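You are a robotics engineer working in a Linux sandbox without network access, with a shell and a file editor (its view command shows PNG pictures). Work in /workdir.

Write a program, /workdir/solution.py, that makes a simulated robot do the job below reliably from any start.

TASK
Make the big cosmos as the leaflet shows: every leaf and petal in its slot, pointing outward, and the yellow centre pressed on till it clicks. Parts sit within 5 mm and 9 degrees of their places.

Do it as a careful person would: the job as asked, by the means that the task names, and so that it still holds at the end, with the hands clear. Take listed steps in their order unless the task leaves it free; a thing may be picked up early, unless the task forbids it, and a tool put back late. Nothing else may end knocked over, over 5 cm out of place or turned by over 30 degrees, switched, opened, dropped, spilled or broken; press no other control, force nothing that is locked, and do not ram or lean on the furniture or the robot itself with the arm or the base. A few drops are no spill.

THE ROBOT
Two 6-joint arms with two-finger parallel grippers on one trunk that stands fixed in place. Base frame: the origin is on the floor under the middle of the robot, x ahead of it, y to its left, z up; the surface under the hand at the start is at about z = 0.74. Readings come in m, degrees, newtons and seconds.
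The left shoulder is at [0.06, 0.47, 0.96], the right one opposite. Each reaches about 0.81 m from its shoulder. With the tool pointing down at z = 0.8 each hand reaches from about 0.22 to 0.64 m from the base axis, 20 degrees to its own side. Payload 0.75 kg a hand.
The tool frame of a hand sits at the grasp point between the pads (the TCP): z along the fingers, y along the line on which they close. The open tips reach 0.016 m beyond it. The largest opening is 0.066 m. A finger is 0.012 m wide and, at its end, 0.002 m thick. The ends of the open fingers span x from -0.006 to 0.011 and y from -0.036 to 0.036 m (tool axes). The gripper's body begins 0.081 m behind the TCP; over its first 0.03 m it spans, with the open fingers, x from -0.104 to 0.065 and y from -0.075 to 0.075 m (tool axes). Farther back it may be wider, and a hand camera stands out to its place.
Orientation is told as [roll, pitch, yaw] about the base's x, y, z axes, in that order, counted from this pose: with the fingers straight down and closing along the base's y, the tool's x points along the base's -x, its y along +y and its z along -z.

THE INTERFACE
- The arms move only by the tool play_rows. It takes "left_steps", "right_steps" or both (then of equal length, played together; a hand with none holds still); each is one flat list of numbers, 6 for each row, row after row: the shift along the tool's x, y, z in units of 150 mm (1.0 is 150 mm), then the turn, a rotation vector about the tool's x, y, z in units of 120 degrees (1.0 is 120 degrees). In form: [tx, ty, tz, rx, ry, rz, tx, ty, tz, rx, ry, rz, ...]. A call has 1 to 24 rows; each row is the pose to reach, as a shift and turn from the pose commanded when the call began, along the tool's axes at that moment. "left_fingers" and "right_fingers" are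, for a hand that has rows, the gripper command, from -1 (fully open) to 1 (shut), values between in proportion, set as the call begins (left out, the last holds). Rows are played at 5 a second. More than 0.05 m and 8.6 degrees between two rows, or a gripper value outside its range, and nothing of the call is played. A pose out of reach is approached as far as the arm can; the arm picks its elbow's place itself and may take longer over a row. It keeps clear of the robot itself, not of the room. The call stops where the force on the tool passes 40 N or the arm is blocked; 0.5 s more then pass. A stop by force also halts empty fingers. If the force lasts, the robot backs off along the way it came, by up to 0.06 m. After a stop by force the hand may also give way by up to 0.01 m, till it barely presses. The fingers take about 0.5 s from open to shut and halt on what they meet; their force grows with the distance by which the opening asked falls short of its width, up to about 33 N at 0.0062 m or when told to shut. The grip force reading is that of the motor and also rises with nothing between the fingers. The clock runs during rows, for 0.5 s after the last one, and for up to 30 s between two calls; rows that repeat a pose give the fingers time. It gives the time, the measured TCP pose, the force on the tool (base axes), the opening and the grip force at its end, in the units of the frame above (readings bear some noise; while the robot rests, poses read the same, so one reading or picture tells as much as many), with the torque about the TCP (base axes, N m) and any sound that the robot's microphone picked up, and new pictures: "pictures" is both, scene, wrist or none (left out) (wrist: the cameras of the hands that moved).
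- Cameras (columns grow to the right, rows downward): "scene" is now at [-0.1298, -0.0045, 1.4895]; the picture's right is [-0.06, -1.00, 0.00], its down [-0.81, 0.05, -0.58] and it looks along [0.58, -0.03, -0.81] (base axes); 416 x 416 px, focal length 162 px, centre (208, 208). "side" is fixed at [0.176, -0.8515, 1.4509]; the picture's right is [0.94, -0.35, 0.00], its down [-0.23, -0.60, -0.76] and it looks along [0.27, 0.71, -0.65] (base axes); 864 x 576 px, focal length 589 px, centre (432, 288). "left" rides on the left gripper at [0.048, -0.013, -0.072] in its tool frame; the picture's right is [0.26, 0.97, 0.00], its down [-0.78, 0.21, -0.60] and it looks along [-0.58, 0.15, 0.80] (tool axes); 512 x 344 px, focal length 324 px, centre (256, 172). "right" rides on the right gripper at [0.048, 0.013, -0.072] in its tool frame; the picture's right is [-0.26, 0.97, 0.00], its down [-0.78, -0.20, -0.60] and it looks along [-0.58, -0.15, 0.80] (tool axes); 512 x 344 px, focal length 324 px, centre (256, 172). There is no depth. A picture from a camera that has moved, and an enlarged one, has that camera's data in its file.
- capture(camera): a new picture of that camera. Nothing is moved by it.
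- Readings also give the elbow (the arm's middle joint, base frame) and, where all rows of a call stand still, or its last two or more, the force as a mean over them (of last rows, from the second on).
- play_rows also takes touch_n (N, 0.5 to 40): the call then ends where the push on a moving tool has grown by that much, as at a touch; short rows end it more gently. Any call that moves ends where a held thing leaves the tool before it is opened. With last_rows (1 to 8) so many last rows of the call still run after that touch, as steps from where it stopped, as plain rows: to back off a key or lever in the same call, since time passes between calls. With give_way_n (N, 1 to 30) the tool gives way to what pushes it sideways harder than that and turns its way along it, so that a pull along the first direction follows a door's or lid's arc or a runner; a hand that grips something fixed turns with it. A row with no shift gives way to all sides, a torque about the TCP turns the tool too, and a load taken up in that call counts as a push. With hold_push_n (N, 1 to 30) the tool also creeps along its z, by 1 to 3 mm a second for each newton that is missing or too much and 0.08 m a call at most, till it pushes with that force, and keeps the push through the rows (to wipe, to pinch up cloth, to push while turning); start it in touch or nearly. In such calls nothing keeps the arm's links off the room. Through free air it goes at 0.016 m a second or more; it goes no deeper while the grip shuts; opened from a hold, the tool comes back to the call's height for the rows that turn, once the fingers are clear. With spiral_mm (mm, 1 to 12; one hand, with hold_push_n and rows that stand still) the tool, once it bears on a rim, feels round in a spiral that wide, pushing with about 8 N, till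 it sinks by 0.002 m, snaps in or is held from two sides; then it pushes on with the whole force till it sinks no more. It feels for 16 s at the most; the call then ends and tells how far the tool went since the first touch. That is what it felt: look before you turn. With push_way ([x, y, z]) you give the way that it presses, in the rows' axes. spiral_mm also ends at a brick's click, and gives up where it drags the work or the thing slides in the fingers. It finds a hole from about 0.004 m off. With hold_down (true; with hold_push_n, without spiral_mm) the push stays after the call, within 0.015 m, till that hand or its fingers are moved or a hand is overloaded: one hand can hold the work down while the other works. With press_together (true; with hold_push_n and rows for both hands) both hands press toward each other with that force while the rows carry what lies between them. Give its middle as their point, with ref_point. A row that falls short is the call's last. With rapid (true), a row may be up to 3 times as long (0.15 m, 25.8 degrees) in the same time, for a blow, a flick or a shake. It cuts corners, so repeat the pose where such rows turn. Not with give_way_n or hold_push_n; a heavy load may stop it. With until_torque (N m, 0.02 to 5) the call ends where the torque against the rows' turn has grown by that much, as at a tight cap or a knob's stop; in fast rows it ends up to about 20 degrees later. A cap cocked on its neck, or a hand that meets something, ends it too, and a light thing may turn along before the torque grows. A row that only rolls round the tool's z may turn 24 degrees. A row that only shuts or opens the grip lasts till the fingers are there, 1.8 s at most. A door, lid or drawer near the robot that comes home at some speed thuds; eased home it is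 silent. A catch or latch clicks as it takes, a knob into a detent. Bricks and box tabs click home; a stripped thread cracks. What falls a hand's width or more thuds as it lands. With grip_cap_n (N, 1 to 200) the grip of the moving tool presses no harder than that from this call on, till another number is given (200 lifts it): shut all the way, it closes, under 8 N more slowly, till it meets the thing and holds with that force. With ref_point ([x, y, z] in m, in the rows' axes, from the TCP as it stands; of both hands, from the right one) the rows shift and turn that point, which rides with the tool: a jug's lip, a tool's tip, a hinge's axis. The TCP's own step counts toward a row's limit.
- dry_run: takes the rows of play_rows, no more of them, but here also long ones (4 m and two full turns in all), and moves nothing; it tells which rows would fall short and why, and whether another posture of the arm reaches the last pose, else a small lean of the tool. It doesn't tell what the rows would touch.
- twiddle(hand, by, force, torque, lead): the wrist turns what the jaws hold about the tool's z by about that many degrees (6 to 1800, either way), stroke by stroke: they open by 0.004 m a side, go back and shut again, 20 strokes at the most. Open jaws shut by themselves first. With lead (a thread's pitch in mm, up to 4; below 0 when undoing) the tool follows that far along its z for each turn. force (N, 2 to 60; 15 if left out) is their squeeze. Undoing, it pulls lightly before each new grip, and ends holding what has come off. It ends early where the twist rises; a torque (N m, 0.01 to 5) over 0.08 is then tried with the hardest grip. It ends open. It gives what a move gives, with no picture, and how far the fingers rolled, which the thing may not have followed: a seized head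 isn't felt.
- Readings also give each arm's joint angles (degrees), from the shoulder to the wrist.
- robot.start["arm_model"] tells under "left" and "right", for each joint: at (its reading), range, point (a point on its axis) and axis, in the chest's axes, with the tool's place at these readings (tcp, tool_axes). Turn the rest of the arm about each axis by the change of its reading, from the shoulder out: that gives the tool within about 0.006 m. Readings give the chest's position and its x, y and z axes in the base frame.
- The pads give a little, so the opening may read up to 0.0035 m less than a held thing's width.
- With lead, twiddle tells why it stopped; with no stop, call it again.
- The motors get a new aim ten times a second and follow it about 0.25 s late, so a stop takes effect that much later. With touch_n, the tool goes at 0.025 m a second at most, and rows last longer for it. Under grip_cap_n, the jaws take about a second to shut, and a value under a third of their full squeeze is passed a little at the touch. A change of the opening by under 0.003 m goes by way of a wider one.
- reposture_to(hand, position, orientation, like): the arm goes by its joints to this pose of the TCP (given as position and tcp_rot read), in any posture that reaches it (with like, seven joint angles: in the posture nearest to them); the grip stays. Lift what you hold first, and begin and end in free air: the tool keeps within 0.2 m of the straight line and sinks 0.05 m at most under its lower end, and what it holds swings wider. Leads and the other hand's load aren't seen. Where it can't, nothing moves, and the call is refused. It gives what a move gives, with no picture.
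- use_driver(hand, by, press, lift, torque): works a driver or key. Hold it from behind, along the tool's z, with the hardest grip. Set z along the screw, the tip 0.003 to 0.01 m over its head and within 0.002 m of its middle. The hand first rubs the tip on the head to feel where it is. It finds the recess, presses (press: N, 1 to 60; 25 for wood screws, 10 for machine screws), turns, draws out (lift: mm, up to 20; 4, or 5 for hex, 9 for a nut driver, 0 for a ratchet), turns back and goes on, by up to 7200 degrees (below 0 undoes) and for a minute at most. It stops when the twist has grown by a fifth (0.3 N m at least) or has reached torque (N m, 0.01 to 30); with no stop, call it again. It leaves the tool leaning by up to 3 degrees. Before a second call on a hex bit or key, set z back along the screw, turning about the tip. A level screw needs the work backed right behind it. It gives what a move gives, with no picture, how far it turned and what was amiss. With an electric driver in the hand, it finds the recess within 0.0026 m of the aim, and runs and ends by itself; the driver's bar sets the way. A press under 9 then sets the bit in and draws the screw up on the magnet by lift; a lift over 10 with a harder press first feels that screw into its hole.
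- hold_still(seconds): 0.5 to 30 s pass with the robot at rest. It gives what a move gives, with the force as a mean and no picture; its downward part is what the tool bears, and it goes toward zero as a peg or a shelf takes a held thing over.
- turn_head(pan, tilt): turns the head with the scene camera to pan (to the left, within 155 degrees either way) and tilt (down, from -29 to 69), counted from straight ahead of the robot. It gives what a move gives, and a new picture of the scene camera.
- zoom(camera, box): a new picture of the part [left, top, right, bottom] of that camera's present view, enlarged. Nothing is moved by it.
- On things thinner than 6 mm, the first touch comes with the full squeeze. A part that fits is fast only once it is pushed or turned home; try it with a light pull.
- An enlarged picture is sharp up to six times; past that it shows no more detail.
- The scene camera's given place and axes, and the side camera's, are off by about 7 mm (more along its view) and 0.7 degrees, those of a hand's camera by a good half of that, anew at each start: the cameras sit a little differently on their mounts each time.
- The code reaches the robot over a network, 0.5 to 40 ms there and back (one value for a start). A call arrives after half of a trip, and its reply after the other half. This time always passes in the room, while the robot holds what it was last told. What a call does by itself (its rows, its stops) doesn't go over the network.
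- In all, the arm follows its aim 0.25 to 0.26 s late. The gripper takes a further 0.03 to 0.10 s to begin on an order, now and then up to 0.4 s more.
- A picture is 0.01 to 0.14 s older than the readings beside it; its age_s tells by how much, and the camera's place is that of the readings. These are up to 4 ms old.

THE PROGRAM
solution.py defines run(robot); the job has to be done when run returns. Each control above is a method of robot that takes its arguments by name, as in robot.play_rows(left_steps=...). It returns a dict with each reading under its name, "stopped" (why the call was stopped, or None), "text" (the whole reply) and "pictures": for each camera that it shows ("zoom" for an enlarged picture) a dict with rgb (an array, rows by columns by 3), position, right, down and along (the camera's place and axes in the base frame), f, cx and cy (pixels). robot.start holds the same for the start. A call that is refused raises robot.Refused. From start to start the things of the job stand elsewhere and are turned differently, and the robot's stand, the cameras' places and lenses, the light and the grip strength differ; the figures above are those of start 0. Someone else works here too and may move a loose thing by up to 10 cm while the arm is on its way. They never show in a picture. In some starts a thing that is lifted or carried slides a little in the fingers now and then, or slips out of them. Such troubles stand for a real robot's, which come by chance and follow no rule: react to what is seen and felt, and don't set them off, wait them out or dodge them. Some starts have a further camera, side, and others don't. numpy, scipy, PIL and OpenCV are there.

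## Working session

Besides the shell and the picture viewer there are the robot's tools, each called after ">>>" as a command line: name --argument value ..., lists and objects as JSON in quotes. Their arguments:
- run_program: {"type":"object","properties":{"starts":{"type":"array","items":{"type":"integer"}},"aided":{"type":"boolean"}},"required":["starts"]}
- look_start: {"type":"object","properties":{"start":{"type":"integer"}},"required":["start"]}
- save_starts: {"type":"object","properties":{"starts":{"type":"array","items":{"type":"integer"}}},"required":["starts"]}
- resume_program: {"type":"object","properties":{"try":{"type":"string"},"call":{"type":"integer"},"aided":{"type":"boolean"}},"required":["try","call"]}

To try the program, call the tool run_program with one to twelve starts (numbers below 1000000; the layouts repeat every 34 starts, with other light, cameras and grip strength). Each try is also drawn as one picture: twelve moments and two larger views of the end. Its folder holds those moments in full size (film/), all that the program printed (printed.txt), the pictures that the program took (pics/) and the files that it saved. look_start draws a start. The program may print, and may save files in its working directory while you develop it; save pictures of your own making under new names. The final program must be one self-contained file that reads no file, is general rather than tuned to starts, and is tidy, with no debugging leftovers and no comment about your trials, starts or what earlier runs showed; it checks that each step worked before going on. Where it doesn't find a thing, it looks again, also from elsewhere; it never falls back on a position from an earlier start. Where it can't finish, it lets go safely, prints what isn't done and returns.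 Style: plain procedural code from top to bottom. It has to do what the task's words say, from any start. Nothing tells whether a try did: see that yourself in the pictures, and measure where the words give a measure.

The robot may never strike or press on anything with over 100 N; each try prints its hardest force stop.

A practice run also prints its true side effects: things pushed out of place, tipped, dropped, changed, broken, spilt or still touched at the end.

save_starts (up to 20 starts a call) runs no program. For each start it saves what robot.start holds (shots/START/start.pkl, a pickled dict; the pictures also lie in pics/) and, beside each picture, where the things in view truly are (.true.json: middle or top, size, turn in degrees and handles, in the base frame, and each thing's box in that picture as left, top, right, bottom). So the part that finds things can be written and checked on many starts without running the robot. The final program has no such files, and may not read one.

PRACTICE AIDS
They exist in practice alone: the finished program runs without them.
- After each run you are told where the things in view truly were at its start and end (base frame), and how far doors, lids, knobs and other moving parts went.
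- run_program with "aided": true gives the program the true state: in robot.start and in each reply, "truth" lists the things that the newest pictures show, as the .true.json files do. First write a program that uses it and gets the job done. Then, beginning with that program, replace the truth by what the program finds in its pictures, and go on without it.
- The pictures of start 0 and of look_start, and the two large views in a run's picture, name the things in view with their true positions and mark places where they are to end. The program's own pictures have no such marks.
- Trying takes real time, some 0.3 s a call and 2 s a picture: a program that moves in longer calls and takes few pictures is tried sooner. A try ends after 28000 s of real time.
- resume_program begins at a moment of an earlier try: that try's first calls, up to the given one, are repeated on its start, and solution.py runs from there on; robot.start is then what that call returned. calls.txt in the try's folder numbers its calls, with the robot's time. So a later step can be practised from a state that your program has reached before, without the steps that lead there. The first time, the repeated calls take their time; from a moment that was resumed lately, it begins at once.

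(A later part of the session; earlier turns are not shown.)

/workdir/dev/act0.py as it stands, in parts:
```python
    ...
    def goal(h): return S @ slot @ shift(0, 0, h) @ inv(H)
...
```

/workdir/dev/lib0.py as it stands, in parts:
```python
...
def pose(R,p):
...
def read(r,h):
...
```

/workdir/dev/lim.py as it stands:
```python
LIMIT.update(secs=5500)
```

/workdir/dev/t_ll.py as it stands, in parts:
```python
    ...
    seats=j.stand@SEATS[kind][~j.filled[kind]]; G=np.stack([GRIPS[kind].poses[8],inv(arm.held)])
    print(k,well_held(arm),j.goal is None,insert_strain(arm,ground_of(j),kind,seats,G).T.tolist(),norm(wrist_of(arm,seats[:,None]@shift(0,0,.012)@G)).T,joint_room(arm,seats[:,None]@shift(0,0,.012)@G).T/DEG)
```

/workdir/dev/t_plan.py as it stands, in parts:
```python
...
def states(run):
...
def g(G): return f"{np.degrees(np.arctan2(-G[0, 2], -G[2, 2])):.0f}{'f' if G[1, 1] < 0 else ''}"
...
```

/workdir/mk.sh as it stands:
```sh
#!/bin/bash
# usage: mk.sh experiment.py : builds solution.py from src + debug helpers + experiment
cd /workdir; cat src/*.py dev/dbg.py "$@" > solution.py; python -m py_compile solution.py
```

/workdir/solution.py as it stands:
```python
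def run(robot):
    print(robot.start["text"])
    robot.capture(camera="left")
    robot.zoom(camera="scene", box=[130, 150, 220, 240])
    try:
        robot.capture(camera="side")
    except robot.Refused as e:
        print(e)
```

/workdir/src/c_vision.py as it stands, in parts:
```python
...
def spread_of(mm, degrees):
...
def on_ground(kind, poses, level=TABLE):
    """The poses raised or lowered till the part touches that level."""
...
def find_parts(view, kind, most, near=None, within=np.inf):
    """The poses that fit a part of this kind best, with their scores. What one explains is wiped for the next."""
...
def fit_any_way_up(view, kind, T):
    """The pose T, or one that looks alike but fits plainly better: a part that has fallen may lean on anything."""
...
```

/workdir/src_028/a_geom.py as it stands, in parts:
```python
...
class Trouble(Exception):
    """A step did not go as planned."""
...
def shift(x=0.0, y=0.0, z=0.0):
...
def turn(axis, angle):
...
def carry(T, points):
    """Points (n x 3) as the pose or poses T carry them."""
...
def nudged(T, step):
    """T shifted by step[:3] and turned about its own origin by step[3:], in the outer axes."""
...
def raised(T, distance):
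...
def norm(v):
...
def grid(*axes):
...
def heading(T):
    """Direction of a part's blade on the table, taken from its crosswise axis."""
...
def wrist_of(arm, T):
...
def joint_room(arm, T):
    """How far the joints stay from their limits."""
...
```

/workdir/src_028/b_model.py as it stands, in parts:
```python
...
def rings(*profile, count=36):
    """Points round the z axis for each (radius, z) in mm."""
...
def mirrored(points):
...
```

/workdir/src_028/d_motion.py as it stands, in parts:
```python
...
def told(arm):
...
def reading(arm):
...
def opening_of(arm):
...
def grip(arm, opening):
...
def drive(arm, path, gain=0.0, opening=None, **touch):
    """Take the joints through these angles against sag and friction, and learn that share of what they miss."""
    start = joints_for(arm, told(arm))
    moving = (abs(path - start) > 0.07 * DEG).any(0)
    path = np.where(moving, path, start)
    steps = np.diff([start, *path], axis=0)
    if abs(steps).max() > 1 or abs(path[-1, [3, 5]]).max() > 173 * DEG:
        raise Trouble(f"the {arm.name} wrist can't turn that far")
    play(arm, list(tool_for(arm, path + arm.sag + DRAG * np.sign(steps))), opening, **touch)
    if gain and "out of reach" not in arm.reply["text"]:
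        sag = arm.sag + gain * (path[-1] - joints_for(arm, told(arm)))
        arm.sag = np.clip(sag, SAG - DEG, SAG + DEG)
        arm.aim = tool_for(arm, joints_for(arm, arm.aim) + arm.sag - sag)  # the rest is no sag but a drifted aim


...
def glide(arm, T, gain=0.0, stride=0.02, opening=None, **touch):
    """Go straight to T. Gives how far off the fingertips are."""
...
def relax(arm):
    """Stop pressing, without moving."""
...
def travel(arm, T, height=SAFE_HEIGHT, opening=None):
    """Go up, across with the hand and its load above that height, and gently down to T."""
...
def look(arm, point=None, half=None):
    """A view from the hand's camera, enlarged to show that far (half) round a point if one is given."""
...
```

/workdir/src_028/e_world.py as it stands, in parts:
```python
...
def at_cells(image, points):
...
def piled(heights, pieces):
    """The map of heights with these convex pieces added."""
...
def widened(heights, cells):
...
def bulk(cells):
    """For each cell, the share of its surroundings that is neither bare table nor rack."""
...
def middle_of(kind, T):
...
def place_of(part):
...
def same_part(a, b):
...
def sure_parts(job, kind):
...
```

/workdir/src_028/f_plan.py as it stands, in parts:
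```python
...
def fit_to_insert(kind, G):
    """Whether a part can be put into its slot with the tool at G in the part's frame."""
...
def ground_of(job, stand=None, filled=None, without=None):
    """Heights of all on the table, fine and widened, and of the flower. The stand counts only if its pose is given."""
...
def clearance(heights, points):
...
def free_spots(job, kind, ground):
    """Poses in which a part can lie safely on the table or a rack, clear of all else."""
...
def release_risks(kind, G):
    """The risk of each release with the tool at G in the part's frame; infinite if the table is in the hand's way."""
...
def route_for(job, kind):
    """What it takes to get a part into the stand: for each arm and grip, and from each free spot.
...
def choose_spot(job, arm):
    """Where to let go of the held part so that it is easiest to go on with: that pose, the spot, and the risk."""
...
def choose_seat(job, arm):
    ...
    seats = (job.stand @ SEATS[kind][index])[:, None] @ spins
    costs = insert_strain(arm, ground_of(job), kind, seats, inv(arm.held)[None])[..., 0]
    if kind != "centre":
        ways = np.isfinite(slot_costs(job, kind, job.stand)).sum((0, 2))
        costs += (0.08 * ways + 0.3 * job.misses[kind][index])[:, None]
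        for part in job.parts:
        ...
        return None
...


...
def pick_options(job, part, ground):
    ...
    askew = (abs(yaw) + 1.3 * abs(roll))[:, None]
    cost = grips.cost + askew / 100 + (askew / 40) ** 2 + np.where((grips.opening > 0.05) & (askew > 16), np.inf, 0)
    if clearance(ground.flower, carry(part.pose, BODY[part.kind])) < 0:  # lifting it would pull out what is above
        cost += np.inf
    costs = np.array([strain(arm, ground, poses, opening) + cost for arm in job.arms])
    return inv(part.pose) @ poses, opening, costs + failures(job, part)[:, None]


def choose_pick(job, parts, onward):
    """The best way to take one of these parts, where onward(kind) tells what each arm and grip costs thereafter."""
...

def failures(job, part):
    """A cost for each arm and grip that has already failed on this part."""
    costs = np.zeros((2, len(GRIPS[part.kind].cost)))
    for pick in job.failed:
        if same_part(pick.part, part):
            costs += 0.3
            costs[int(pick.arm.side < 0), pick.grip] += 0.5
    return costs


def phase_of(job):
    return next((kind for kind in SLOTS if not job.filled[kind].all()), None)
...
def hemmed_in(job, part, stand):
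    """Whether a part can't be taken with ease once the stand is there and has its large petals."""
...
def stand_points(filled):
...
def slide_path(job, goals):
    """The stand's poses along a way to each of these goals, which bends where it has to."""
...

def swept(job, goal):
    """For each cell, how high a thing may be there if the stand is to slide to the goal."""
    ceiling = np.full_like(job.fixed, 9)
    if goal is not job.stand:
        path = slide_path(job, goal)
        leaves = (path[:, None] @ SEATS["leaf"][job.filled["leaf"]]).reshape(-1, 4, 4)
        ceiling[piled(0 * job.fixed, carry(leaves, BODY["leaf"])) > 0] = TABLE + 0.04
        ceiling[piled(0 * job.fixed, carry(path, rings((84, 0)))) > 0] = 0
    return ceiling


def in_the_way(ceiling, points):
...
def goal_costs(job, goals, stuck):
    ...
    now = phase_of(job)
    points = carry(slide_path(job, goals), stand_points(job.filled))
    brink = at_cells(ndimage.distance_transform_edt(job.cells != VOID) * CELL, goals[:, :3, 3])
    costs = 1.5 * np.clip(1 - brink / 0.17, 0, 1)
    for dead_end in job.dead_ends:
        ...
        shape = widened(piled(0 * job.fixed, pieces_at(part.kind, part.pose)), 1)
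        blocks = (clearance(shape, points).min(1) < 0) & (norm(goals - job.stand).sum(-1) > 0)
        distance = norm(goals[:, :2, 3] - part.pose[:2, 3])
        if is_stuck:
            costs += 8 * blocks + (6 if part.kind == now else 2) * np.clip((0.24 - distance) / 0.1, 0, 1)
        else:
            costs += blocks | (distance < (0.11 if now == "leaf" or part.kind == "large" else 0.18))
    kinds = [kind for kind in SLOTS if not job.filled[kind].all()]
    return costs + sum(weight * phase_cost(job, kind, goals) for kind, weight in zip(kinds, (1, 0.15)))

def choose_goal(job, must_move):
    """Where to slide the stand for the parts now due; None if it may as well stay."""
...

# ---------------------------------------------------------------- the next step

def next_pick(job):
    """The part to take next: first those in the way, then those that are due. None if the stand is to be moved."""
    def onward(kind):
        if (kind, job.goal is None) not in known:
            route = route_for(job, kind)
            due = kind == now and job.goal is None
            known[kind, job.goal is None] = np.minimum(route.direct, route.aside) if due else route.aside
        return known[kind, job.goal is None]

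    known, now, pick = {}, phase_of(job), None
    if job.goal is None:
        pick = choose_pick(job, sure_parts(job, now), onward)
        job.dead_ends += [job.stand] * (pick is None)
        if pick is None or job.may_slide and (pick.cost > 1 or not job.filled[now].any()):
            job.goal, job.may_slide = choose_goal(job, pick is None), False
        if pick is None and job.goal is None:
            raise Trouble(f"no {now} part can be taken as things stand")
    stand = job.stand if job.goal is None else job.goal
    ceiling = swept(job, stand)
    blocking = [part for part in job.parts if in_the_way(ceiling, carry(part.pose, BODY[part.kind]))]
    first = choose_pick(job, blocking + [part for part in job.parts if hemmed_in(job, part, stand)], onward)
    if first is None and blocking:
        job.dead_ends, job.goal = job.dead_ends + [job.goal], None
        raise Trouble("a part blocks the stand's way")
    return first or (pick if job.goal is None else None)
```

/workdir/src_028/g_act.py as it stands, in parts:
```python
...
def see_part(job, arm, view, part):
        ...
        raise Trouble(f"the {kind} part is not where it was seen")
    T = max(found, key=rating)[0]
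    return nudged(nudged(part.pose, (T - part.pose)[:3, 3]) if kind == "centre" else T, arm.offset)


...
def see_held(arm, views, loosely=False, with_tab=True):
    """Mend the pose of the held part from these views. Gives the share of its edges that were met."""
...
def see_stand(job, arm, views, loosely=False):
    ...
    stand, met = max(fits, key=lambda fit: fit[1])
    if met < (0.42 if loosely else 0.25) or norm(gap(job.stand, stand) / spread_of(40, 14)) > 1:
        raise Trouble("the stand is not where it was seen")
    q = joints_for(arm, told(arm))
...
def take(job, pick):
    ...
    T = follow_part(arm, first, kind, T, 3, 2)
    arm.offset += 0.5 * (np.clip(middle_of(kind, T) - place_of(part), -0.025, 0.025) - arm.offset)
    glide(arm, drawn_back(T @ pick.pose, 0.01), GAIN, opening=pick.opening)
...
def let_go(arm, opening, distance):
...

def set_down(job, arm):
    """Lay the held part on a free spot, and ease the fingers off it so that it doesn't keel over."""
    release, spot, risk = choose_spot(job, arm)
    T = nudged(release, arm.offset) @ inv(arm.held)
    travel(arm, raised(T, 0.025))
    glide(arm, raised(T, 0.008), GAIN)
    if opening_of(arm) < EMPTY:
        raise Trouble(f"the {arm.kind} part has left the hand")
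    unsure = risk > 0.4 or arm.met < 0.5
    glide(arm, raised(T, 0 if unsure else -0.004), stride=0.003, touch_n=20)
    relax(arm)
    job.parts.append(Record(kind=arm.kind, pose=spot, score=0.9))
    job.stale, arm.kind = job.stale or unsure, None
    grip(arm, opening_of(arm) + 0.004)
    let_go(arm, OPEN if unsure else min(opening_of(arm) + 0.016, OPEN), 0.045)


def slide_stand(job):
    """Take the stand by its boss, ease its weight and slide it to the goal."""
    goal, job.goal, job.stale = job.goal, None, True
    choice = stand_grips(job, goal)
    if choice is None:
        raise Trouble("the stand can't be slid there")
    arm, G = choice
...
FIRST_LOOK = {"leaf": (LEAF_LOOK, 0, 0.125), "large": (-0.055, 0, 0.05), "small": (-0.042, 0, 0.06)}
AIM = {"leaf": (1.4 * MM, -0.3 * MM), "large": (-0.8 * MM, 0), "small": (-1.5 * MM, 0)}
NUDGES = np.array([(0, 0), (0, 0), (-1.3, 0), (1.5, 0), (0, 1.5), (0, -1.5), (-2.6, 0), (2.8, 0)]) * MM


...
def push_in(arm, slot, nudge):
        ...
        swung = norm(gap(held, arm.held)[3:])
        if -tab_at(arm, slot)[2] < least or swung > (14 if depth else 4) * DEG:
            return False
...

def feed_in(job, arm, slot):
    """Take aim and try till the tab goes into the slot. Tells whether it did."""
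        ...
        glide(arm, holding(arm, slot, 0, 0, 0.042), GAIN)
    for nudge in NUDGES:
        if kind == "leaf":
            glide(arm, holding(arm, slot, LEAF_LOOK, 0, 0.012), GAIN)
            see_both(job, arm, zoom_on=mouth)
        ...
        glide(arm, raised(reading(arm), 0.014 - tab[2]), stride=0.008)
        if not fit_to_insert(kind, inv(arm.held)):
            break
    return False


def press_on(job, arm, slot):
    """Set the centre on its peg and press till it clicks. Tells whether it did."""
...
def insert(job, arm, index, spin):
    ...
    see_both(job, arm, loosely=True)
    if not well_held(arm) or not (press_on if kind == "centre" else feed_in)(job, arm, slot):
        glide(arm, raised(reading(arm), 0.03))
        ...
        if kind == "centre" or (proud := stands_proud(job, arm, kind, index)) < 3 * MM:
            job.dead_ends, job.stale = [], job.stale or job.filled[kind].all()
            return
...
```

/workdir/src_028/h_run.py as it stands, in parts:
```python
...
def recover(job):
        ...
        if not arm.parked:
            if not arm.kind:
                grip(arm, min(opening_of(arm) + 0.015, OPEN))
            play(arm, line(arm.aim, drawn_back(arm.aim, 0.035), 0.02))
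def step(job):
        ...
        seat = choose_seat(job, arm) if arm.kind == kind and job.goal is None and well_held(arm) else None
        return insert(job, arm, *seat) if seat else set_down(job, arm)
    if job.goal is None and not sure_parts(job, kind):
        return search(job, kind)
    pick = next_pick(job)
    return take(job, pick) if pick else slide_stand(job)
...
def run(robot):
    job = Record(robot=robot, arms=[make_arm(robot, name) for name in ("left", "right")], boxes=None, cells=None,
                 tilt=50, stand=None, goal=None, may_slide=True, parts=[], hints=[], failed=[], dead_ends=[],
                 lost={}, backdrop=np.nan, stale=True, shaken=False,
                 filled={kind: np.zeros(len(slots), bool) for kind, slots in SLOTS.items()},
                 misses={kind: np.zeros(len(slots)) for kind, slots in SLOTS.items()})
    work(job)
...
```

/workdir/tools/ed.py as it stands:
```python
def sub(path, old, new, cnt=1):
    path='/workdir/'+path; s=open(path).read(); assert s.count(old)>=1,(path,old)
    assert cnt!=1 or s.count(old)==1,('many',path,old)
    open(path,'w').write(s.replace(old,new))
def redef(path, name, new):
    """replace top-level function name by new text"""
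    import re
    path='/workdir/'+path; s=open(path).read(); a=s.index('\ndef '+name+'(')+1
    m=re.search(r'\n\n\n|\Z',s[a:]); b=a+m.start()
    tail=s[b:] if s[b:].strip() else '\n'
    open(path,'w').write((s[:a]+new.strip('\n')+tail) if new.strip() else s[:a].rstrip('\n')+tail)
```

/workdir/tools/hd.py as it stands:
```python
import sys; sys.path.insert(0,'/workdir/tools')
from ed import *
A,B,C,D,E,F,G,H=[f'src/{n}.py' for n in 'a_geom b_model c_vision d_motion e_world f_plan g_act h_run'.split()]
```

View /workdir/tmp/a.png

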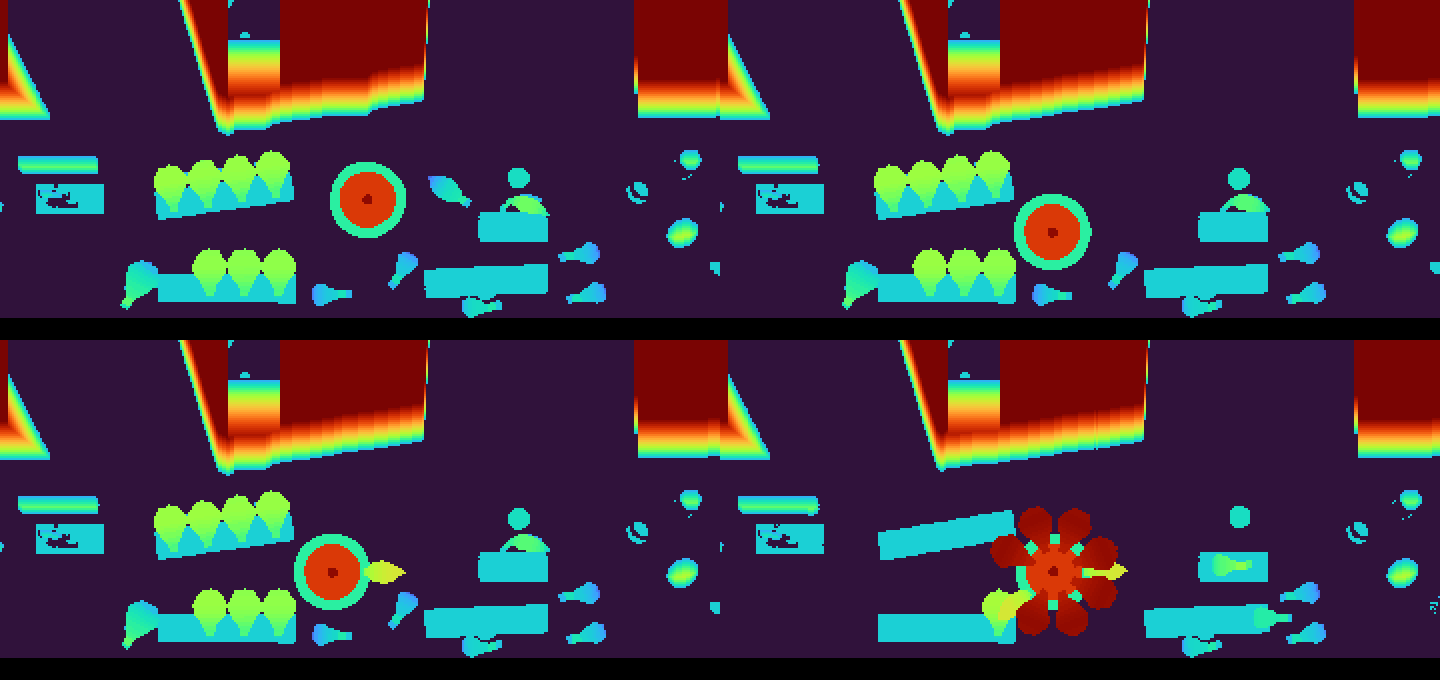

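```bash
cd /workdir; cp tools/hd.py tmp/e5.py; cat >> tmp/e5.py <<'E'
# 1 gate
sub(G,'''    if met < (0.42 if loosely else 0.25) or norm(gap(job.stand, stand) / spread_of(40, 14)) > 1:
''','''    surprise = norm(gap(nudged(job.stand, arm.offset), stand) / spread_of(45 if arm.tuned else 70, 14))
    if met < (0.42 if loosely else 0.25) or surprise > 1:
''')
sub(G,'-0.025, 0.025) - arm.offset)','-0.04, 0.04) - arm.offset)')
# vision wiring
sub(G,'''    T = max(found, key=rating)[0]
    return nudged(nudged(part.pose, (T - part.pose)[:3, 3]) if kind == "centre" else T, arm.offset)''',
'''    T = max(found, key=rating)[0]
    T = nudged(part.pose, (T - part.pose)[:3, 3]) if kind == "centre" else fit_any_way_up(view, kind, T)
    return nudged(T, arm.offset)''')
# 2 strain
redef(F,'strain','''
def strain(arm, ground, T, opening=0.026, reach=0.595, slack=0):
    """How hard each of these tool poses is to take, from 0 up; infinite where it can't be, even with that slack."""
    shape, T = T.shape[:-2], T.reshape(-1, 4, 4)
    opening = np.broadcast_to(opening, shape).reshape(-1, 1, 1)
    length = norm(wrist_of(arm, T))
    cost = np.full(len(T), np.inf)
    ok = np.flatnonzero((length < reach + slack * 0.008) & (length > 0.17) & (T[:, 2, 2] < -0.3))
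    play_room = np.zeros(len(T))
    play_room[ok] = joint_room(arm, T[ok]) + slack * 2 * DEG
    ok = np.flatnonzero(play_room > 0)
    for ok in np.array_split(ok, len(ok) // 5000 + 1):
        tips = mirrored(FINGERTIP) + np.repeat([[0, 0.5, 0], [0, -0.5, 0]], len(FINGERTIP), 0) * opening[ok]
        tips = carry(T[ok], tips)
        room = np.minimum(clearance(ground.fine, tips) + 8 * MM, clearance(ground.wide, carry(T[ok], HAND)) - 3 * MM)
        effort = (0.4 * np.clip(1 - room / 0.012, 0, 1) + 0.15 * (1 + T[ok, 2, 2]) + 5 * (0.28 - length[ok]).clip(0)
                  + 0.3 * np.clip(1 - np.minimum((reach - length[ok]) / 0.045, play_room[ok] / 0.16), 0, 1) ** 2)
        cost[ok] = np.where((room > -slack * 3 * MM) & (tips[..., 2] > TABLE - 2 * MM).all(-1), effort, np.inf)
    return cost.reshape(shape)
''')
redef(F,'insert_strain','''
def insert_strain(arm, ground, kind, seats, grips, slack=0):
    """The strain for each seat and each grip."""
    cost = np.max([strain(arm, ground, seats[..., None, :, :] @ shift(out, 0, 0.012) @ grips, reach=0.584, slack=slack)
                   for out in ((0, LEAF_LOOK) if kind == "leaf" else (0,))], 0)
    free = clearance(ground.fine, carry(seats, BODY[kind])) > (3 - 2 * slack) * MM
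    return np.where(fit_to_insert(kind, grips) & free[..., None], cost, np.inf)
''')
sub(F,'seats, inv(arm.held)[None])[..., 0]','seats, inv(arm.held)[None], slack=1)[..., 0]')
sub(F,'0.3 * job.misses[kind][index]','0.12 * job.misses[kind][index]')
# 3 deadlock
redef(F,'swept','''
def swept(job, goal):
    """For each cell, how high a thing may be there if the stand is to slide to the goal and have both leaves."""
    ceiling, path = np.full_like(job.fixed, 9), slide_path(job, goal)[:0 if goal is job.stand else None]
    leaves = [*goal @ SEATS["leaf"][~job.filled["leaf"]], *(path[:, None] @ SEATS["leaf"][job.filled["leaf"]])]
    ceiling[piled(0 * job.fixed, [blade for T in leaves for blade in carry(T.reshape(-1, 4, 4), BODY["leaf"])]) > 0] = TABLE + 0.04
    ceiling[piled(0 * job.fixed, carry(path, rings((84, 0)))) > 0] = 0
    return ceiling
''')
sub(F,'''    leaves = [*goal @ SEATS["leaf"][~job.filled["leaf"]], *(path[:, None] @ SEATS["leaf"][job.filled["leaf"]])]
    ceiling[piled(0 * job.fixed, [blade for T in leaves for blade in carry(T.reshape(-1, 4, 4), BODY["leaf"])]) > 0] = TABLE + 0.04
''','''    for seat, filled in zip(SEATS["leaf"], job.filled["leaf"]):
        ceiling[piled(0 * job.fixed, carry((path if filled else goal[None]) @ seat, BODY["leaf"])) > 0] = TABLE + 0.04
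''')
sub(F,'''        blocks = (clearance(shape, points).min(1) < 0) & (norm(goals - job.stand).sum(-1) > 0)
        distance = norm(goals[:, :2, 3] - part.pose[:2, 3])
        if is_stuck:
            costs += 8 * blocks + (6 if part.kind == now else 2) * np.clip((0.24 - distance) / 0.1, 0, 1)
        else:
            costs += blocks | (distance < (0.11 if now == "leaf" or part.kind == "large" else 0.18))
''','''        blocks = (clearance(shape, points) < 0).mean(1) * (norm(goals - job.stand).sum(-1) > 0)
        blocks += (clearance(shape, leaves) < 0.008) * (now == "leaf")
        distance = norm(goals[:, :2, 3] - part.pose[:2, 3])
        if is_stuck:
            costs += 3 * (blocks > 0) + 12 * blocks
            costs += (6 if part.kind == now else 2) * np.clip((0.24 - distance) / 0.1, 0, 1)
        else:
            costs += (blocks > 0) | (distance < (0.11 if now == "leaf" or part.kind == "large" else 0.18))
''')
sub(F,'''    points = carry(slide_path(job, goals), stand_points(job.filled))
    brink''','''    points = carry(slide_path(job, goals), stand_points(job.filled))
    leaves = carry(goals, np.vstack(carry(SEATS["leaf"], BODY["leaf"][8::2])))
    brink''')
redef(F,'next_pick','''
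def next_pick(job):
    """The part to take next: first those in the way, then those that are due. None if the stand is to be moved."""
    def onward(kind):
        if (kind, job.goal is None) not in known:
            route = route_for(job, kind)
            due = kind == now and job.goal is None
            known[kind, job.goal is None] = np.minimum(route.direct, route.aside) if due else route.aside
        return known[kind, job.goal is None]

    known, now, pick = {}, phase_of(job), None
    if job.goal is None:
        if job.in_vain < MOST_IN_VAIN:
            due = sure_parts(job, now)
            next_to = [part for part in job.parts if any(norm(place_of(part) - place_of(p)) < 0.055 for p in due)]
            pick = choose_pick(job, due, onward) or choose_pick(job, next_to, onward)
        if pick is None:
            job.dead_ends, job.in_vain = job.dead_ends + [job.stand], 0
        if pick is None or job.may_slide and (pick.cost > 1 or not job.filled[now].any()):
            job.goal, job.may_slide = choose_goal(job, pick is None), False
        if pick is None and job.goal is None:
            raise Trouble(f"no {now} part can be taken as things stand")
    stand = job.stand if job.goal is None else job.goal
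    ceiling = swept(job, stand)
    first = choose_pick(job, [part for part in job.parts if in_the_way(ceiling, carry(part.pose, BODY[part.kind]))
                              or hemmed_in(job, part, stand)], onward)
    if first or job.goal is not None:
        return first
    job.in_vain += 1
    return pick
''')
sub(F,'''# ---------------------------------------------------------------- the next step
''','''# ---------------------------------------------------------------- the next step

MOST_IN_VAIN = 7  # so many picks that bring no part into its slot make the stand's place a dead end

''')
sub(H,'may_slide=True, parts=[]','may_slide=True, in_vain=0, parts=[]')
sub(H,'''hints=[], failed=[], dead_ends=[],
                 lost={},''','''hints=[], failed=[],
                 dead_ends=[], lost={},''')
sub(G,'job.dead_ends, job.stale = [], job.stale','job.dead_ends, job.in_vain, job.stale = [], 0, job.stale')
# 4 set down
sub(D,'''    if gain and "out of reach" not in arm.reply["text"]:''','''    if gain and not arm.reply["stopped"] and "out of reach" not in arm.reply["text"]:''')
redef(G,'set_down','''
def set_down(job, arm):
    """Lay the held part on a free spot, and ease the fingers off it so that it doesn't keel over."""
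    for _ in range(3):
        held, (release, spot, risk) = arm.held, choose_spot(job, arm)
        travel(arm, nudged(release, arm.offset + 0.04 * UP) @ inv(held))
        if see_held(arm, [look(arm)]) < 0.5:
            arm.held = held
        if opening_of(arm) < EMPTY:
            raise Trouble(f"the {arm.kind} part has left the hand")
        if norm(gap(held, arm.held)[3:]) < 7 * DEG:
            break
    T, unsure = nudged(release, arm.offset) @ inv(arm.held), risk > 0.4 or arm.met < 0.5
    glide(arm, raised(T, 0.008), GAIN, 0.005, touch_n=20)
    if not arm.reply["stopped"]:
        glide(arm, raised(T, 0 if unsure else -0.004), stride=0.003, touch_n=20)
    unsure = unsure or (reading(arm) - T)[2, 3] > 0.01
    relax(arm)
    job.parts.append(Record(kind=arm.kind, pose=spot, score=0.9))
    job.stale, arm.kind = job.stale or unsure, None
    grip(arm, opening_of(arm) + 0.004)
    let_go(arm, OPEN if unsure else min(opening_of(arm) + 0.016, OPEN), 0.045)
''')
# 5 pushes
sub(G,'''AIM = {"leaf": (1.4 * MM, -0.3 * MM), "large": (-0.8 * MM, 0), "small": (-1.5 * MM, 0)}
NUDGES = np.array([(0, 0), (0, 0), (-1.3, 0), (1.5, 0), (0, 1.5), (0, -1.5), (-2.6, 0), (2.8, 0)]) * MM
''','''AIM = {"leaf": (1.6 * MM, 0.3 * MM), "large": (-1.1 * MM, 0.2 * MM), "small": (-1.9 * MM, 0.2 * MM)}
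NUDGES = np.array([(0, 0), (0, 0), (-1.3, 0), (1.5, 0), (0, 1.5), (0, -1.5), (-2.6, 0), (2.8, 0)]) * MM
LEAF_NUDGES = NUDGES[[0, 4, 3, 5, 2, 1, 7, 6]]
''')
sub(G,'swung > (14 if depth else 4) * DEG','swung > (14 if depth else 2.3) * DEG')
sub(G,'def feed_in(job, arm, slot):','def feed_in(job, arm, index, slot):')
sub(G,'''    for nudge in NUDGES:
        if kind == "leaf":
''','''    for nudge in np.roll(LEAF_NUDGES if kind == "leaf" else NUDGES, 1 - job.misses[kind][index], 0):
        if kind == "leaf":
''')
sub(G,'''        if not fit_to_insert(kind, inv(arm.held)):
            break
    return False''','''        if not fit_to_insert(kind, inv(arm.held)):
            break
        job.misses[kind][index] += 1
    return False''')
sub(G,'not (press_on if kind == "centre" else feed_in)(job, arm, slot):','not (press_on(job, arm, slot) if kind == "centre" else feed_in(job, arm, index, slot)):')
sub(H,'misses={kind: np.zeros(len(slots))','misses={kind: np.zeros(len(slots), int)')
# 7 askew
sub(F,'''    cost = grips.cost + askew / 100 + (askew / 40) ** 2 + np.where((grips.opening > 0.05) & (askew > 16), np.inf, 0)
''','''    cost = grips.cost * (1 + askew / 15) + askew / 100 + (askew / 40) ** 2
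    cost[(grips.opening > 0.05) & (askew > 16)] = np.inf
''')
redef(F,'failures','''
def failures(job, part):
    """A cost for each arm and grip that is like one which has already failed on this part."""
    poses = GRIPS[part.kind].poses
    costs = np.zeros((2, len(poses)))
    for pick in job.failed:
        if same_part(pick.part, part):
            costs += 0.3
            costs[int(pick.arm.side < 0)] += 0.5 * (norm((poses - poses[pick.grip])[:, :3, :3]).max(1) < 20 * DEG)
    return costs
''')
sub(H,'''            if not arm.kind:
                grip''','''            if not arm.kind and arm.reply[arm.name + "_grip_force"] > 5:
                grip''')
E
python tmp/e5.py; grep -n "tipping\|TIPP" src/*.py; sed -n '/^def search/,/^def recover/p' src/h_run.py | head -5; python tools/ex.py 028_start35 0 9999 100000 2>/dev/null | head -3 | cut -c1-300
```

```text
def search(job, kind):
    """Look for a missing part again: from the head, then with the hands wherever it may be."""
    survey(job)
    if sure_parts(job, kind):
        return

[37s/9] SURVEY #0 stand [436 70] 82 le1.02 le0.76 la0.97 la0.96 la0.94 la0.93 la0.91 la0.91 la0.88 la0.85 sm1.01 sm0.99 sm0.96 sm0.95 sm0.93 ce0.79 @7
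[56s/9] TAKE left small [285 91] up[-72 2 68] grip12 -62[1.2 0 19] askew0 cost1.18 w0.403 stand #1 0.94 [8.1 -11.2 0.2 0] tw[3.1 -0.3 0.5] see #2 [0.98] [0 0 2 -1 0 1] fol #3 0.98 [3 2 -2 0 0 0] fol #4 1.0 [0 0 0 0 0 0] at [0.3 0 -0.3] shut10.8 held #5 0.98 -62[0 0.1 19.8] d [0.2 -0.1 1.1 -0.1] @21
```

```bash
cd /workdir; cp tools/hd.py tmp/e6.py; cat >> tmp/e6.py <<'E'
sub(F,'grid((0, -7, -14, -24, -34, -48, -62, -78, -95, -115, -140, -165, -190, -215, -240), (0, 1))',
      'grid((0, -7, -14, -24, -34, -48, -62, -78, -95, *range(-115, -250, -18)), (0, 1))')
redef(F,'releases_for','''
def releases_for(kind):
    """Poses to let a part go in, in the frame of the spot where it is to lie, and how unsure each is.

    From the first few it lies or tips back over its blade's end. From the others it drops and rolls, to lie the right
    way up or, where over is set, in the pose on_back.
    """
    def resting(poses, height):
        return inv(lying) @ on_ground(kind, nudged(poses, middle_of(kind, lying) - middle_of(kind, poses)), height)

    lying, back = turn("y", LYING[kind]), turn("y", np.pi if kind == "centre" else FALLEN[kind][2] * DEG)
    if kind == "centre":
        poses, risk = turn("z", SPINS[:2 * GENTLE:2]), np.zeros(GENTLE)
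    else:
        tip = shift(*RIMS[kind][-1])
        poses = tip @ turn("y", np.array([0, 20, 35, 52, 68]) * DEG) @ inv(tip)
        risk = np.array([0, 0.2, 0.45, 0.7, 1]) * (1 + 0.7 * (kind == "leaf"))
    roll, tilt, height = grid(np.arange(-90, 91, 15), np.arange(-80, 81, 20), (0, 0.02, 0.04))
    rolled = [resting(nudged(rest, np.c_[np.zeros((len(roll), 3)), roll, tilt, 0 * roll] * DEG), height)
              for rest in (lying, back)]
    rolling = np.hypot(roll / 25, tilt / 50) + height / 0.03
    return Record(poses=np.concatenate([poses, *rolled]), risk=np.r_[risk, 1.5 + rolling, 0.5 + rolling],
                  over=np.repeat([0, 1], [GENTLE + len(roll), len(roll)]), on_back=resting(back, 0))
''')
sub(F,'''RELEASES = {kind: releases_for(kind) for kind in SLOTS}
LEAST_RISKS = {kind: np.array([release_risks(kind, G).min() for G in GRIPS[kind].poses]) for kind in SLOTS}
''','''GENTLE = 5
RELEASES = {kind: releases_for(kind) for kind in SLOTS}
LEAST_RISKS = {kind: np.array([(release_risks(kind, G) + 2.5 * RELEASES[kind].over).min() for G in GRIPS[kind].poses])
               for kind in SLOTS}
''')
sub(F,'''    take = np.array([strain(arm, later, spots[:, None] @ grips.poses, grips.opening) + grips.cost
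                     for arm in job.arms])
    put = np.array([np.min([strain(arm, ground, spots[:, None] @ (release @ grips.poses)) + risk
                            for release, risk in zip(RELEASES[kind].poses[:4], RELEASES[kind].risk)], 0)
''','''    lies = np.stack([spots, spots @ RELEASES[kind].on_back])
    take = np.array([strain(arm, later, lies[:, :, None] @ grips.poses, grips.opening) for arm in job.arms])
    put = np.array([np.min([strain(arm, ground, spots[:, None] @ (release @ grips.poses)) + risk
                            for release, risk in zip(RELEASES[kind].poses[:GENTLE], RELEASES[kind].risk)], 0)
''')
sub(F,'''        value = (take + onward[:, None]).min((0, 2))
        aside = 1 + (put + value[:, None]).min(1, initial=np.inf)
        onward = np.minimum(direct, aside)
    return Record(direct=direct, aside=aside, spots=spots, value=value)''','''        values = (take + (onward + grips.cost)[:, None, None]).min((0, 3))
        aside = 1 + (put + values[0, :, None]).min(1, initial=np.inf)
        onward = np.minimum(direct, aside)
    return Record(direct=direct, aside=aside, spots=spots, lies=lies, values=values)''')
sub(F,'for each arm and grip, and from each free spot.','for each arm and grip, and lying either way up on each free spot.')
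redef(F,'choose_spot','''
def choose_spot(job, arm):
    """Where to let go of the held part so that it is easiest to go on with: that pose, how it will lie, the risk."""
    route, ground, G = route_for(job, arm.kind), ground_of(job, job.stand), inv(arm.held)
    room = at_cells(ndimage.distance_transform_edt(job.cells <= RACK) * CELL, middle_of(arm.kind, route.spots))
    tight, flower, releases = np.clip(1 - room / 0.13, 0, 1), widened(ground.flower, 2), RELEASES[arm.kind]
    risks, values, least, choice = release_risks(arm.kind, G), np.minimum(route.values, [[9], [12]]), np.inf, None
    for way in risks.argsort():
        over = releases.over[way]
        if risks[way] + values[over].min(initial=np.inf) < least:
            poses = route.spots @ releases.poses[way]
            costs = strain(arm, ground, poses @ G) + values[over] + risks[way] + min(risks[way], 2) * tight
            costs[clearance(flower, carry(poses, BODY[arm.kind])) < 0] = np.inf
            if costs.min() < least:
                least, choice = costs.min(), (poses[costs.argmin()], route.lies[over, costs.argmin()], risks[way])
    if choice is None:
        raise Trouble("there is no room to set the part down")
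    return choice
''')
sub(G,'''    job.stale, arm.kind = job.stale or unsure, None
''','''    job.stale, job.left_at, arm.kind = job.stale or unsure, spot[:2, 3], None
''')
sub(H,'''        if opening_of(arm) < EMPTY:
            arm.kind = None
''','''        if arm.kind and opening_of(arm) < EMPTY:
            arm.kind, job.left_at = None, told(arm)[:2, 3]
''')
sub(H,'''    x, y = grid((0.38, 0.56), (0.1, 0.3, 0.5, -0.1, -0.3, -0.5))
    points = [*(place_of(hint) for hint in sorted(job.hints, key=lambda hint: -hint.score) if hint.kind == kind),
              *carry(shift(*job.stand[:3, 3]), rings((90, -115), count=4)), *np.c_[x, y, 0 * x + TABLE]]
''','''    places = [*carry(shift(*job.stand[:3, 3]), rings((90, -115), count=4)),
              *box((380, 560), range(-500, 501, 200), (TABLE / MM,))]
    points = [*(place_of(hint) for hint in sorted(job.hints, key=lambda hint: -hint.score) if hint.kind == kind),
              np.r_[job.left_at, TABLE], *sorted(places, key=lambda place: norm(place[:2] - job.left_at))]
''')
sub(H,'dead_ends=[], lost={},','dead_ends=[], lost={}, left_at=np.array([0.45, 0]),')
sub(H,'''for T, score in find_parts(view, kind, 2) if at_cells(bulk(job.cells), middle_of(kind, T)) < 0.6]''','''for T, score in find_parts(view, kind, 2) if at_cells(bulk(job.cells), middle_of(kind, T)) < 0.6]''')
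E
python tmp/e6.py
cat > tmp/t2.py <<'E'
exec(open('/workdir/dev/t_plan.py').read().split("if __name__")[0])
def fix(j):
    j.in_vain=0; j.left_at=np.array([.45,0]); j.misses={k:v.astype(int) for k,v in j.misses.items()}; j.failed=[]; return j
for k in RIMS: print(k, [(g(G),round(r,1)) for G,r in zip(GRIPS[k].poses[:34],LEAST_RISKS[k])][16:])
S=dict(states('028_start38'))
for k in (7,36,48,56,93,108,187,510,526):
    j=fix(S[k])
    if any(a.kind for a in j.arms): continue
    j.goal=None; j.dead_ends=[]; t0=time.time()
    try:
        p=next_pick(j); s=f'{p.arm.name} {p.part.kind} {(p.part.pose[:2,3]/MM).round()} grip {p.grip} {g(p.pose)} cost {p.cost:.2f}' if p else 'slide'
    except Trouble as e: s=str(e)
    print(k,phase_of(j),int((~j.filled[phase_of(j)]).sum()),(j.stand[:2,3]/MM).round(),round(heading(j.stand)/DEG),'->',None if j.goal is None else ((j.goal[:2,3]/MM).round(),round(heading(j.goal)/DEG)),s,f'{time.time()-t0:.1f}s',flush=True)
E
python tmp/t2.py
```

```text
large [('-95', np.float64(0.2)), ('-95f', np.float64(0.2)), ('-115', np.float64(0.2)), ('-115f', np.float64(0.4)), ('-133', np.float64(0.7)), ('-133f', np.float64(0.7)), ('-151', np.float64(1.0)), ('-151f', np.float64(1.0)), ('-169', np.float64(3.0)), ('-169f', np.float64(3.0)), ('173', np.float64(3.0)), ('173f', np.float64(3.0)), ('155', np.float64(3.0)), ('155f', np.float64(3.0)), ('137', np.float64(3.0)), ('137f', np.float64(3.0)), ('119', np.float64(3.0)), ('119f', np.float64(3.0))]
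small [('-95', np.float64(0.0)), ('-95f', np.float64(0.2)), ('-115', np.float64(0.2)), ('-115f', np.float64(0.2)), ('-133', np.float64(0.2)), ('-133f', np.float64(0.4)), ('-151', np.float64(0.4)), ('-151f', np.float64(0.7)), ('-169', np.float64(0.7)), ('-169f', np.float64(1.0)), ('173', np.float64(3.0)), ('173f', np.float64(3.0)), ('155', np.float64(3.0)), ('155f', np.float64(3.0)), ('137', np.float64(3.0)), ('137f', np.float64(3.0)), ('119', np.float64(3.0)), ('119f', np.float64(3.0))]
leaf [('-95', np.float64(0.3)), ('-95f', np.float64(0.3)), ('-115', np.float64(0.3)), ('-115f', np.float64(0.8)), ('-133', np.float64(0.8)), ('-133f', np.float64(1.2)), ('-151', np.float64(1.2)), ('-151f', np.float64(1.2)), ('-169', np.float64(1.7)), ('-169f', np.float64(1.7)), ('173', np.float64(3.0)), ('173f', np.float64(3.0)), ('155', np.float64(3.0)), ('155f', np.float64(3.0)), ('137', np.float64(3.0)), ('137f', np.float64(3.0)), ('119', np.float64(3.0)), ('119f', np.float64(3.0))]
7 leaf 2 [479. -17.] -48 -> (array([411.,  58.]), -69) left large [288. 161.] grip 4 -14 cost 1.07 7.1s
36 leaf 2 [414.  53.] -70 -> None left large [288. 160.] grip 4 -14 cost 1.07 5.4s
56 leaf 2 [414.  53.] -70 -> None left large [288. 160.] grip 4 -14 cost 1.07 6.3s
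93 leaf 1 [414.  53.] -70 -> (array([467., -75.]), -71) slide 3.0s
108 leaf 1 [414.  53.] -70 -> None left large [289. 161.] grip 4 -14 cost 1.07 6.4s
510 large 1 [414.  52.] -70 -> (array([411., -47.]), 126) slide 9.0s
526 large 1 [415.  51.] -69 -> (array([495.,  29.]), 166) slide 7.6s
```

```bash
cd /workdir; cat > tmp/t3.py <<'E'
exec(open('/workdir/dev/t_plan.py').read().split("if __name__")[0])
def fix(j):
    j.in_vain=0; j.left_at=np.array([.45,0]); j.misses={k:v.astype(int) for k,v in j.misses.items()}; j.failed=[]; j.goal=None; j.dead_ends=[]; return j
rng=np.random.default_rng(1)
for run in ('028_start34','028_start39'):
  S=list(states(run))
  for kind in ('leaf','large','small'):
    cand=[j for k,j in S if phase_of(j)==kind and not any(a.kind for a in j.arms) and j.goal is None]
    j=fix(cand[len(cand)//2])
    spots=free_spots(j,kind,ground_of(j,j.stand)); spots=spots[(norm(spots[:,:2,3]-j.stand[:2,3])<.33)]
    j.parts=[p for p in j.parts if p.kind!=kind]; base=list(j.parts)
    for n in range(4):
        T=spots[rng.integers(len(spots))]@RELEASES[kind].on_back
        out=f'{kind} {(T[:2,3]/MM).round()} {heading(T)/DEG:.0f}: '; t0=time.time()
        for rnd in range(4):
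            part=Record(kind=kind,pose=T,score=1.); j.parts=base+[part]
            r=route_for(j,kind); p=choose_pick(j,[part],lambda k: np.minimum(r.direct,r.aside))
            if p is None: out+='NO PICK'; break
            a=p.arm; a.kind=kind; a.held=inv(GRIPS[kind].poses[p.grip]); j.parts=base
            rel,T,risk=choose_spot(j,a); a.kind=None
            out+=f'{a.name[0]} {g(GRIPS[kind].poses[p.grip])} ask{norm(gap(p.pose,GRIPS[kind].poses[p.grip])[3:])/DEG:.0f} c{p.cost:.1f} -> risk {risk:.1f} up{T[2,2]:.1f} | '
            if T[2,2]>0: break
        print(out,f'{time.time()-t0:.0f}s',flush=True)
E
python tmp/t3.py
```

```text
leaf [ 697. -281.] -30: r 119 ask0 c4.9 -> risk 0.5 up-0.9 | r -151f ask0 c3.0 -> risk 1.2 up0.8 |  7s
leaf [712. -50.] -0: NO PICK 2s
leaf [625. 237.] 90: l -169f ask10 c3.7 -> risk 1.7 up0.8 |  4s
leaf [553. 206.] 150: NO PICK 2s
large [362.  17.] -60: NO PICK 2s
large [325. 408.] 150: l -151 ask12 c2.8 -> risk 1.0 up0.9 |  4s
large [625. 201.] -90: l 119 ask12 c5.0 -> risk 0.5 up-1.0 | l -133 ask0 c1.8 -> risk 0.7 up0.9 |  8s
large [526. 200.] 180: l -180f ask25 c7.0 -> risk 0.5 up-1.0 | l -151 ask0 c2.0 -> risk 1.0 up0.9 |  9s
small [357.  21.] -150: r -169 ask0 c2.0 -> risk 0.7 up0.7 |  6s
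small [568. 104.] 30: l 173 ask23 c4.0 -> risk 0.5 up-1.0 | l -151 ask0 c1.7 -> risk 0.5 up0.7 |  13s
small [532.  79.] 150: l -169 ask12 c2.3 -> risk 0.7 up0.7 |  6s
small [ 432. -479.] -150: r -169 ask0 c2.1 -> risk 0.7 up0.7 |  6s
leaf [647. 169.] -30: NO PICK 1s
leaf [ 538. -175.] 180: NO PICK 1s
leaf [647. 231.] 30: NO PICK 1s
leaf [ 600. -113.] 90: NO PICK 1s
large [517. -87.] -150: NO PICK 1s
large [708. 387.] 30: l 119 ask0 c4.7 -> risk 0.5 up-1.0 | l -133 ask0 c1.9 -> risk 0.7 up0.9 |  4s
large [500. 549.] 90: l -151 ask0 c2.0 -> risk 1.0 up0.9 |  2s
large [533. -13.] 30: NO PICK 1s
small [743. -21.] 30: NO PICK 2s
small [679. 157.] -60: l 119f ask32 c7.8 -> risk 0.5 up-1.0 | l -151 ask0 c1.7 -> risk 0.5 up0.7 |  9s
small [650. -43.] 90: NO PICK 2s
small [ 507. -204.] -150: r 173 ask10 c3.1 -> risk 0.5 up-1.0 | r -151 ask0 c2.0 -> risk 0.5 up0.7 |  9s
```

```bash
cd /workdir; awk 'length>120{print FILENAME": "FNR}' src/*.py; ./mk.sh dev/trace.py dev/lim.py; rm -rf src_031; cp -r src src_031
```

```text
(no output)
```

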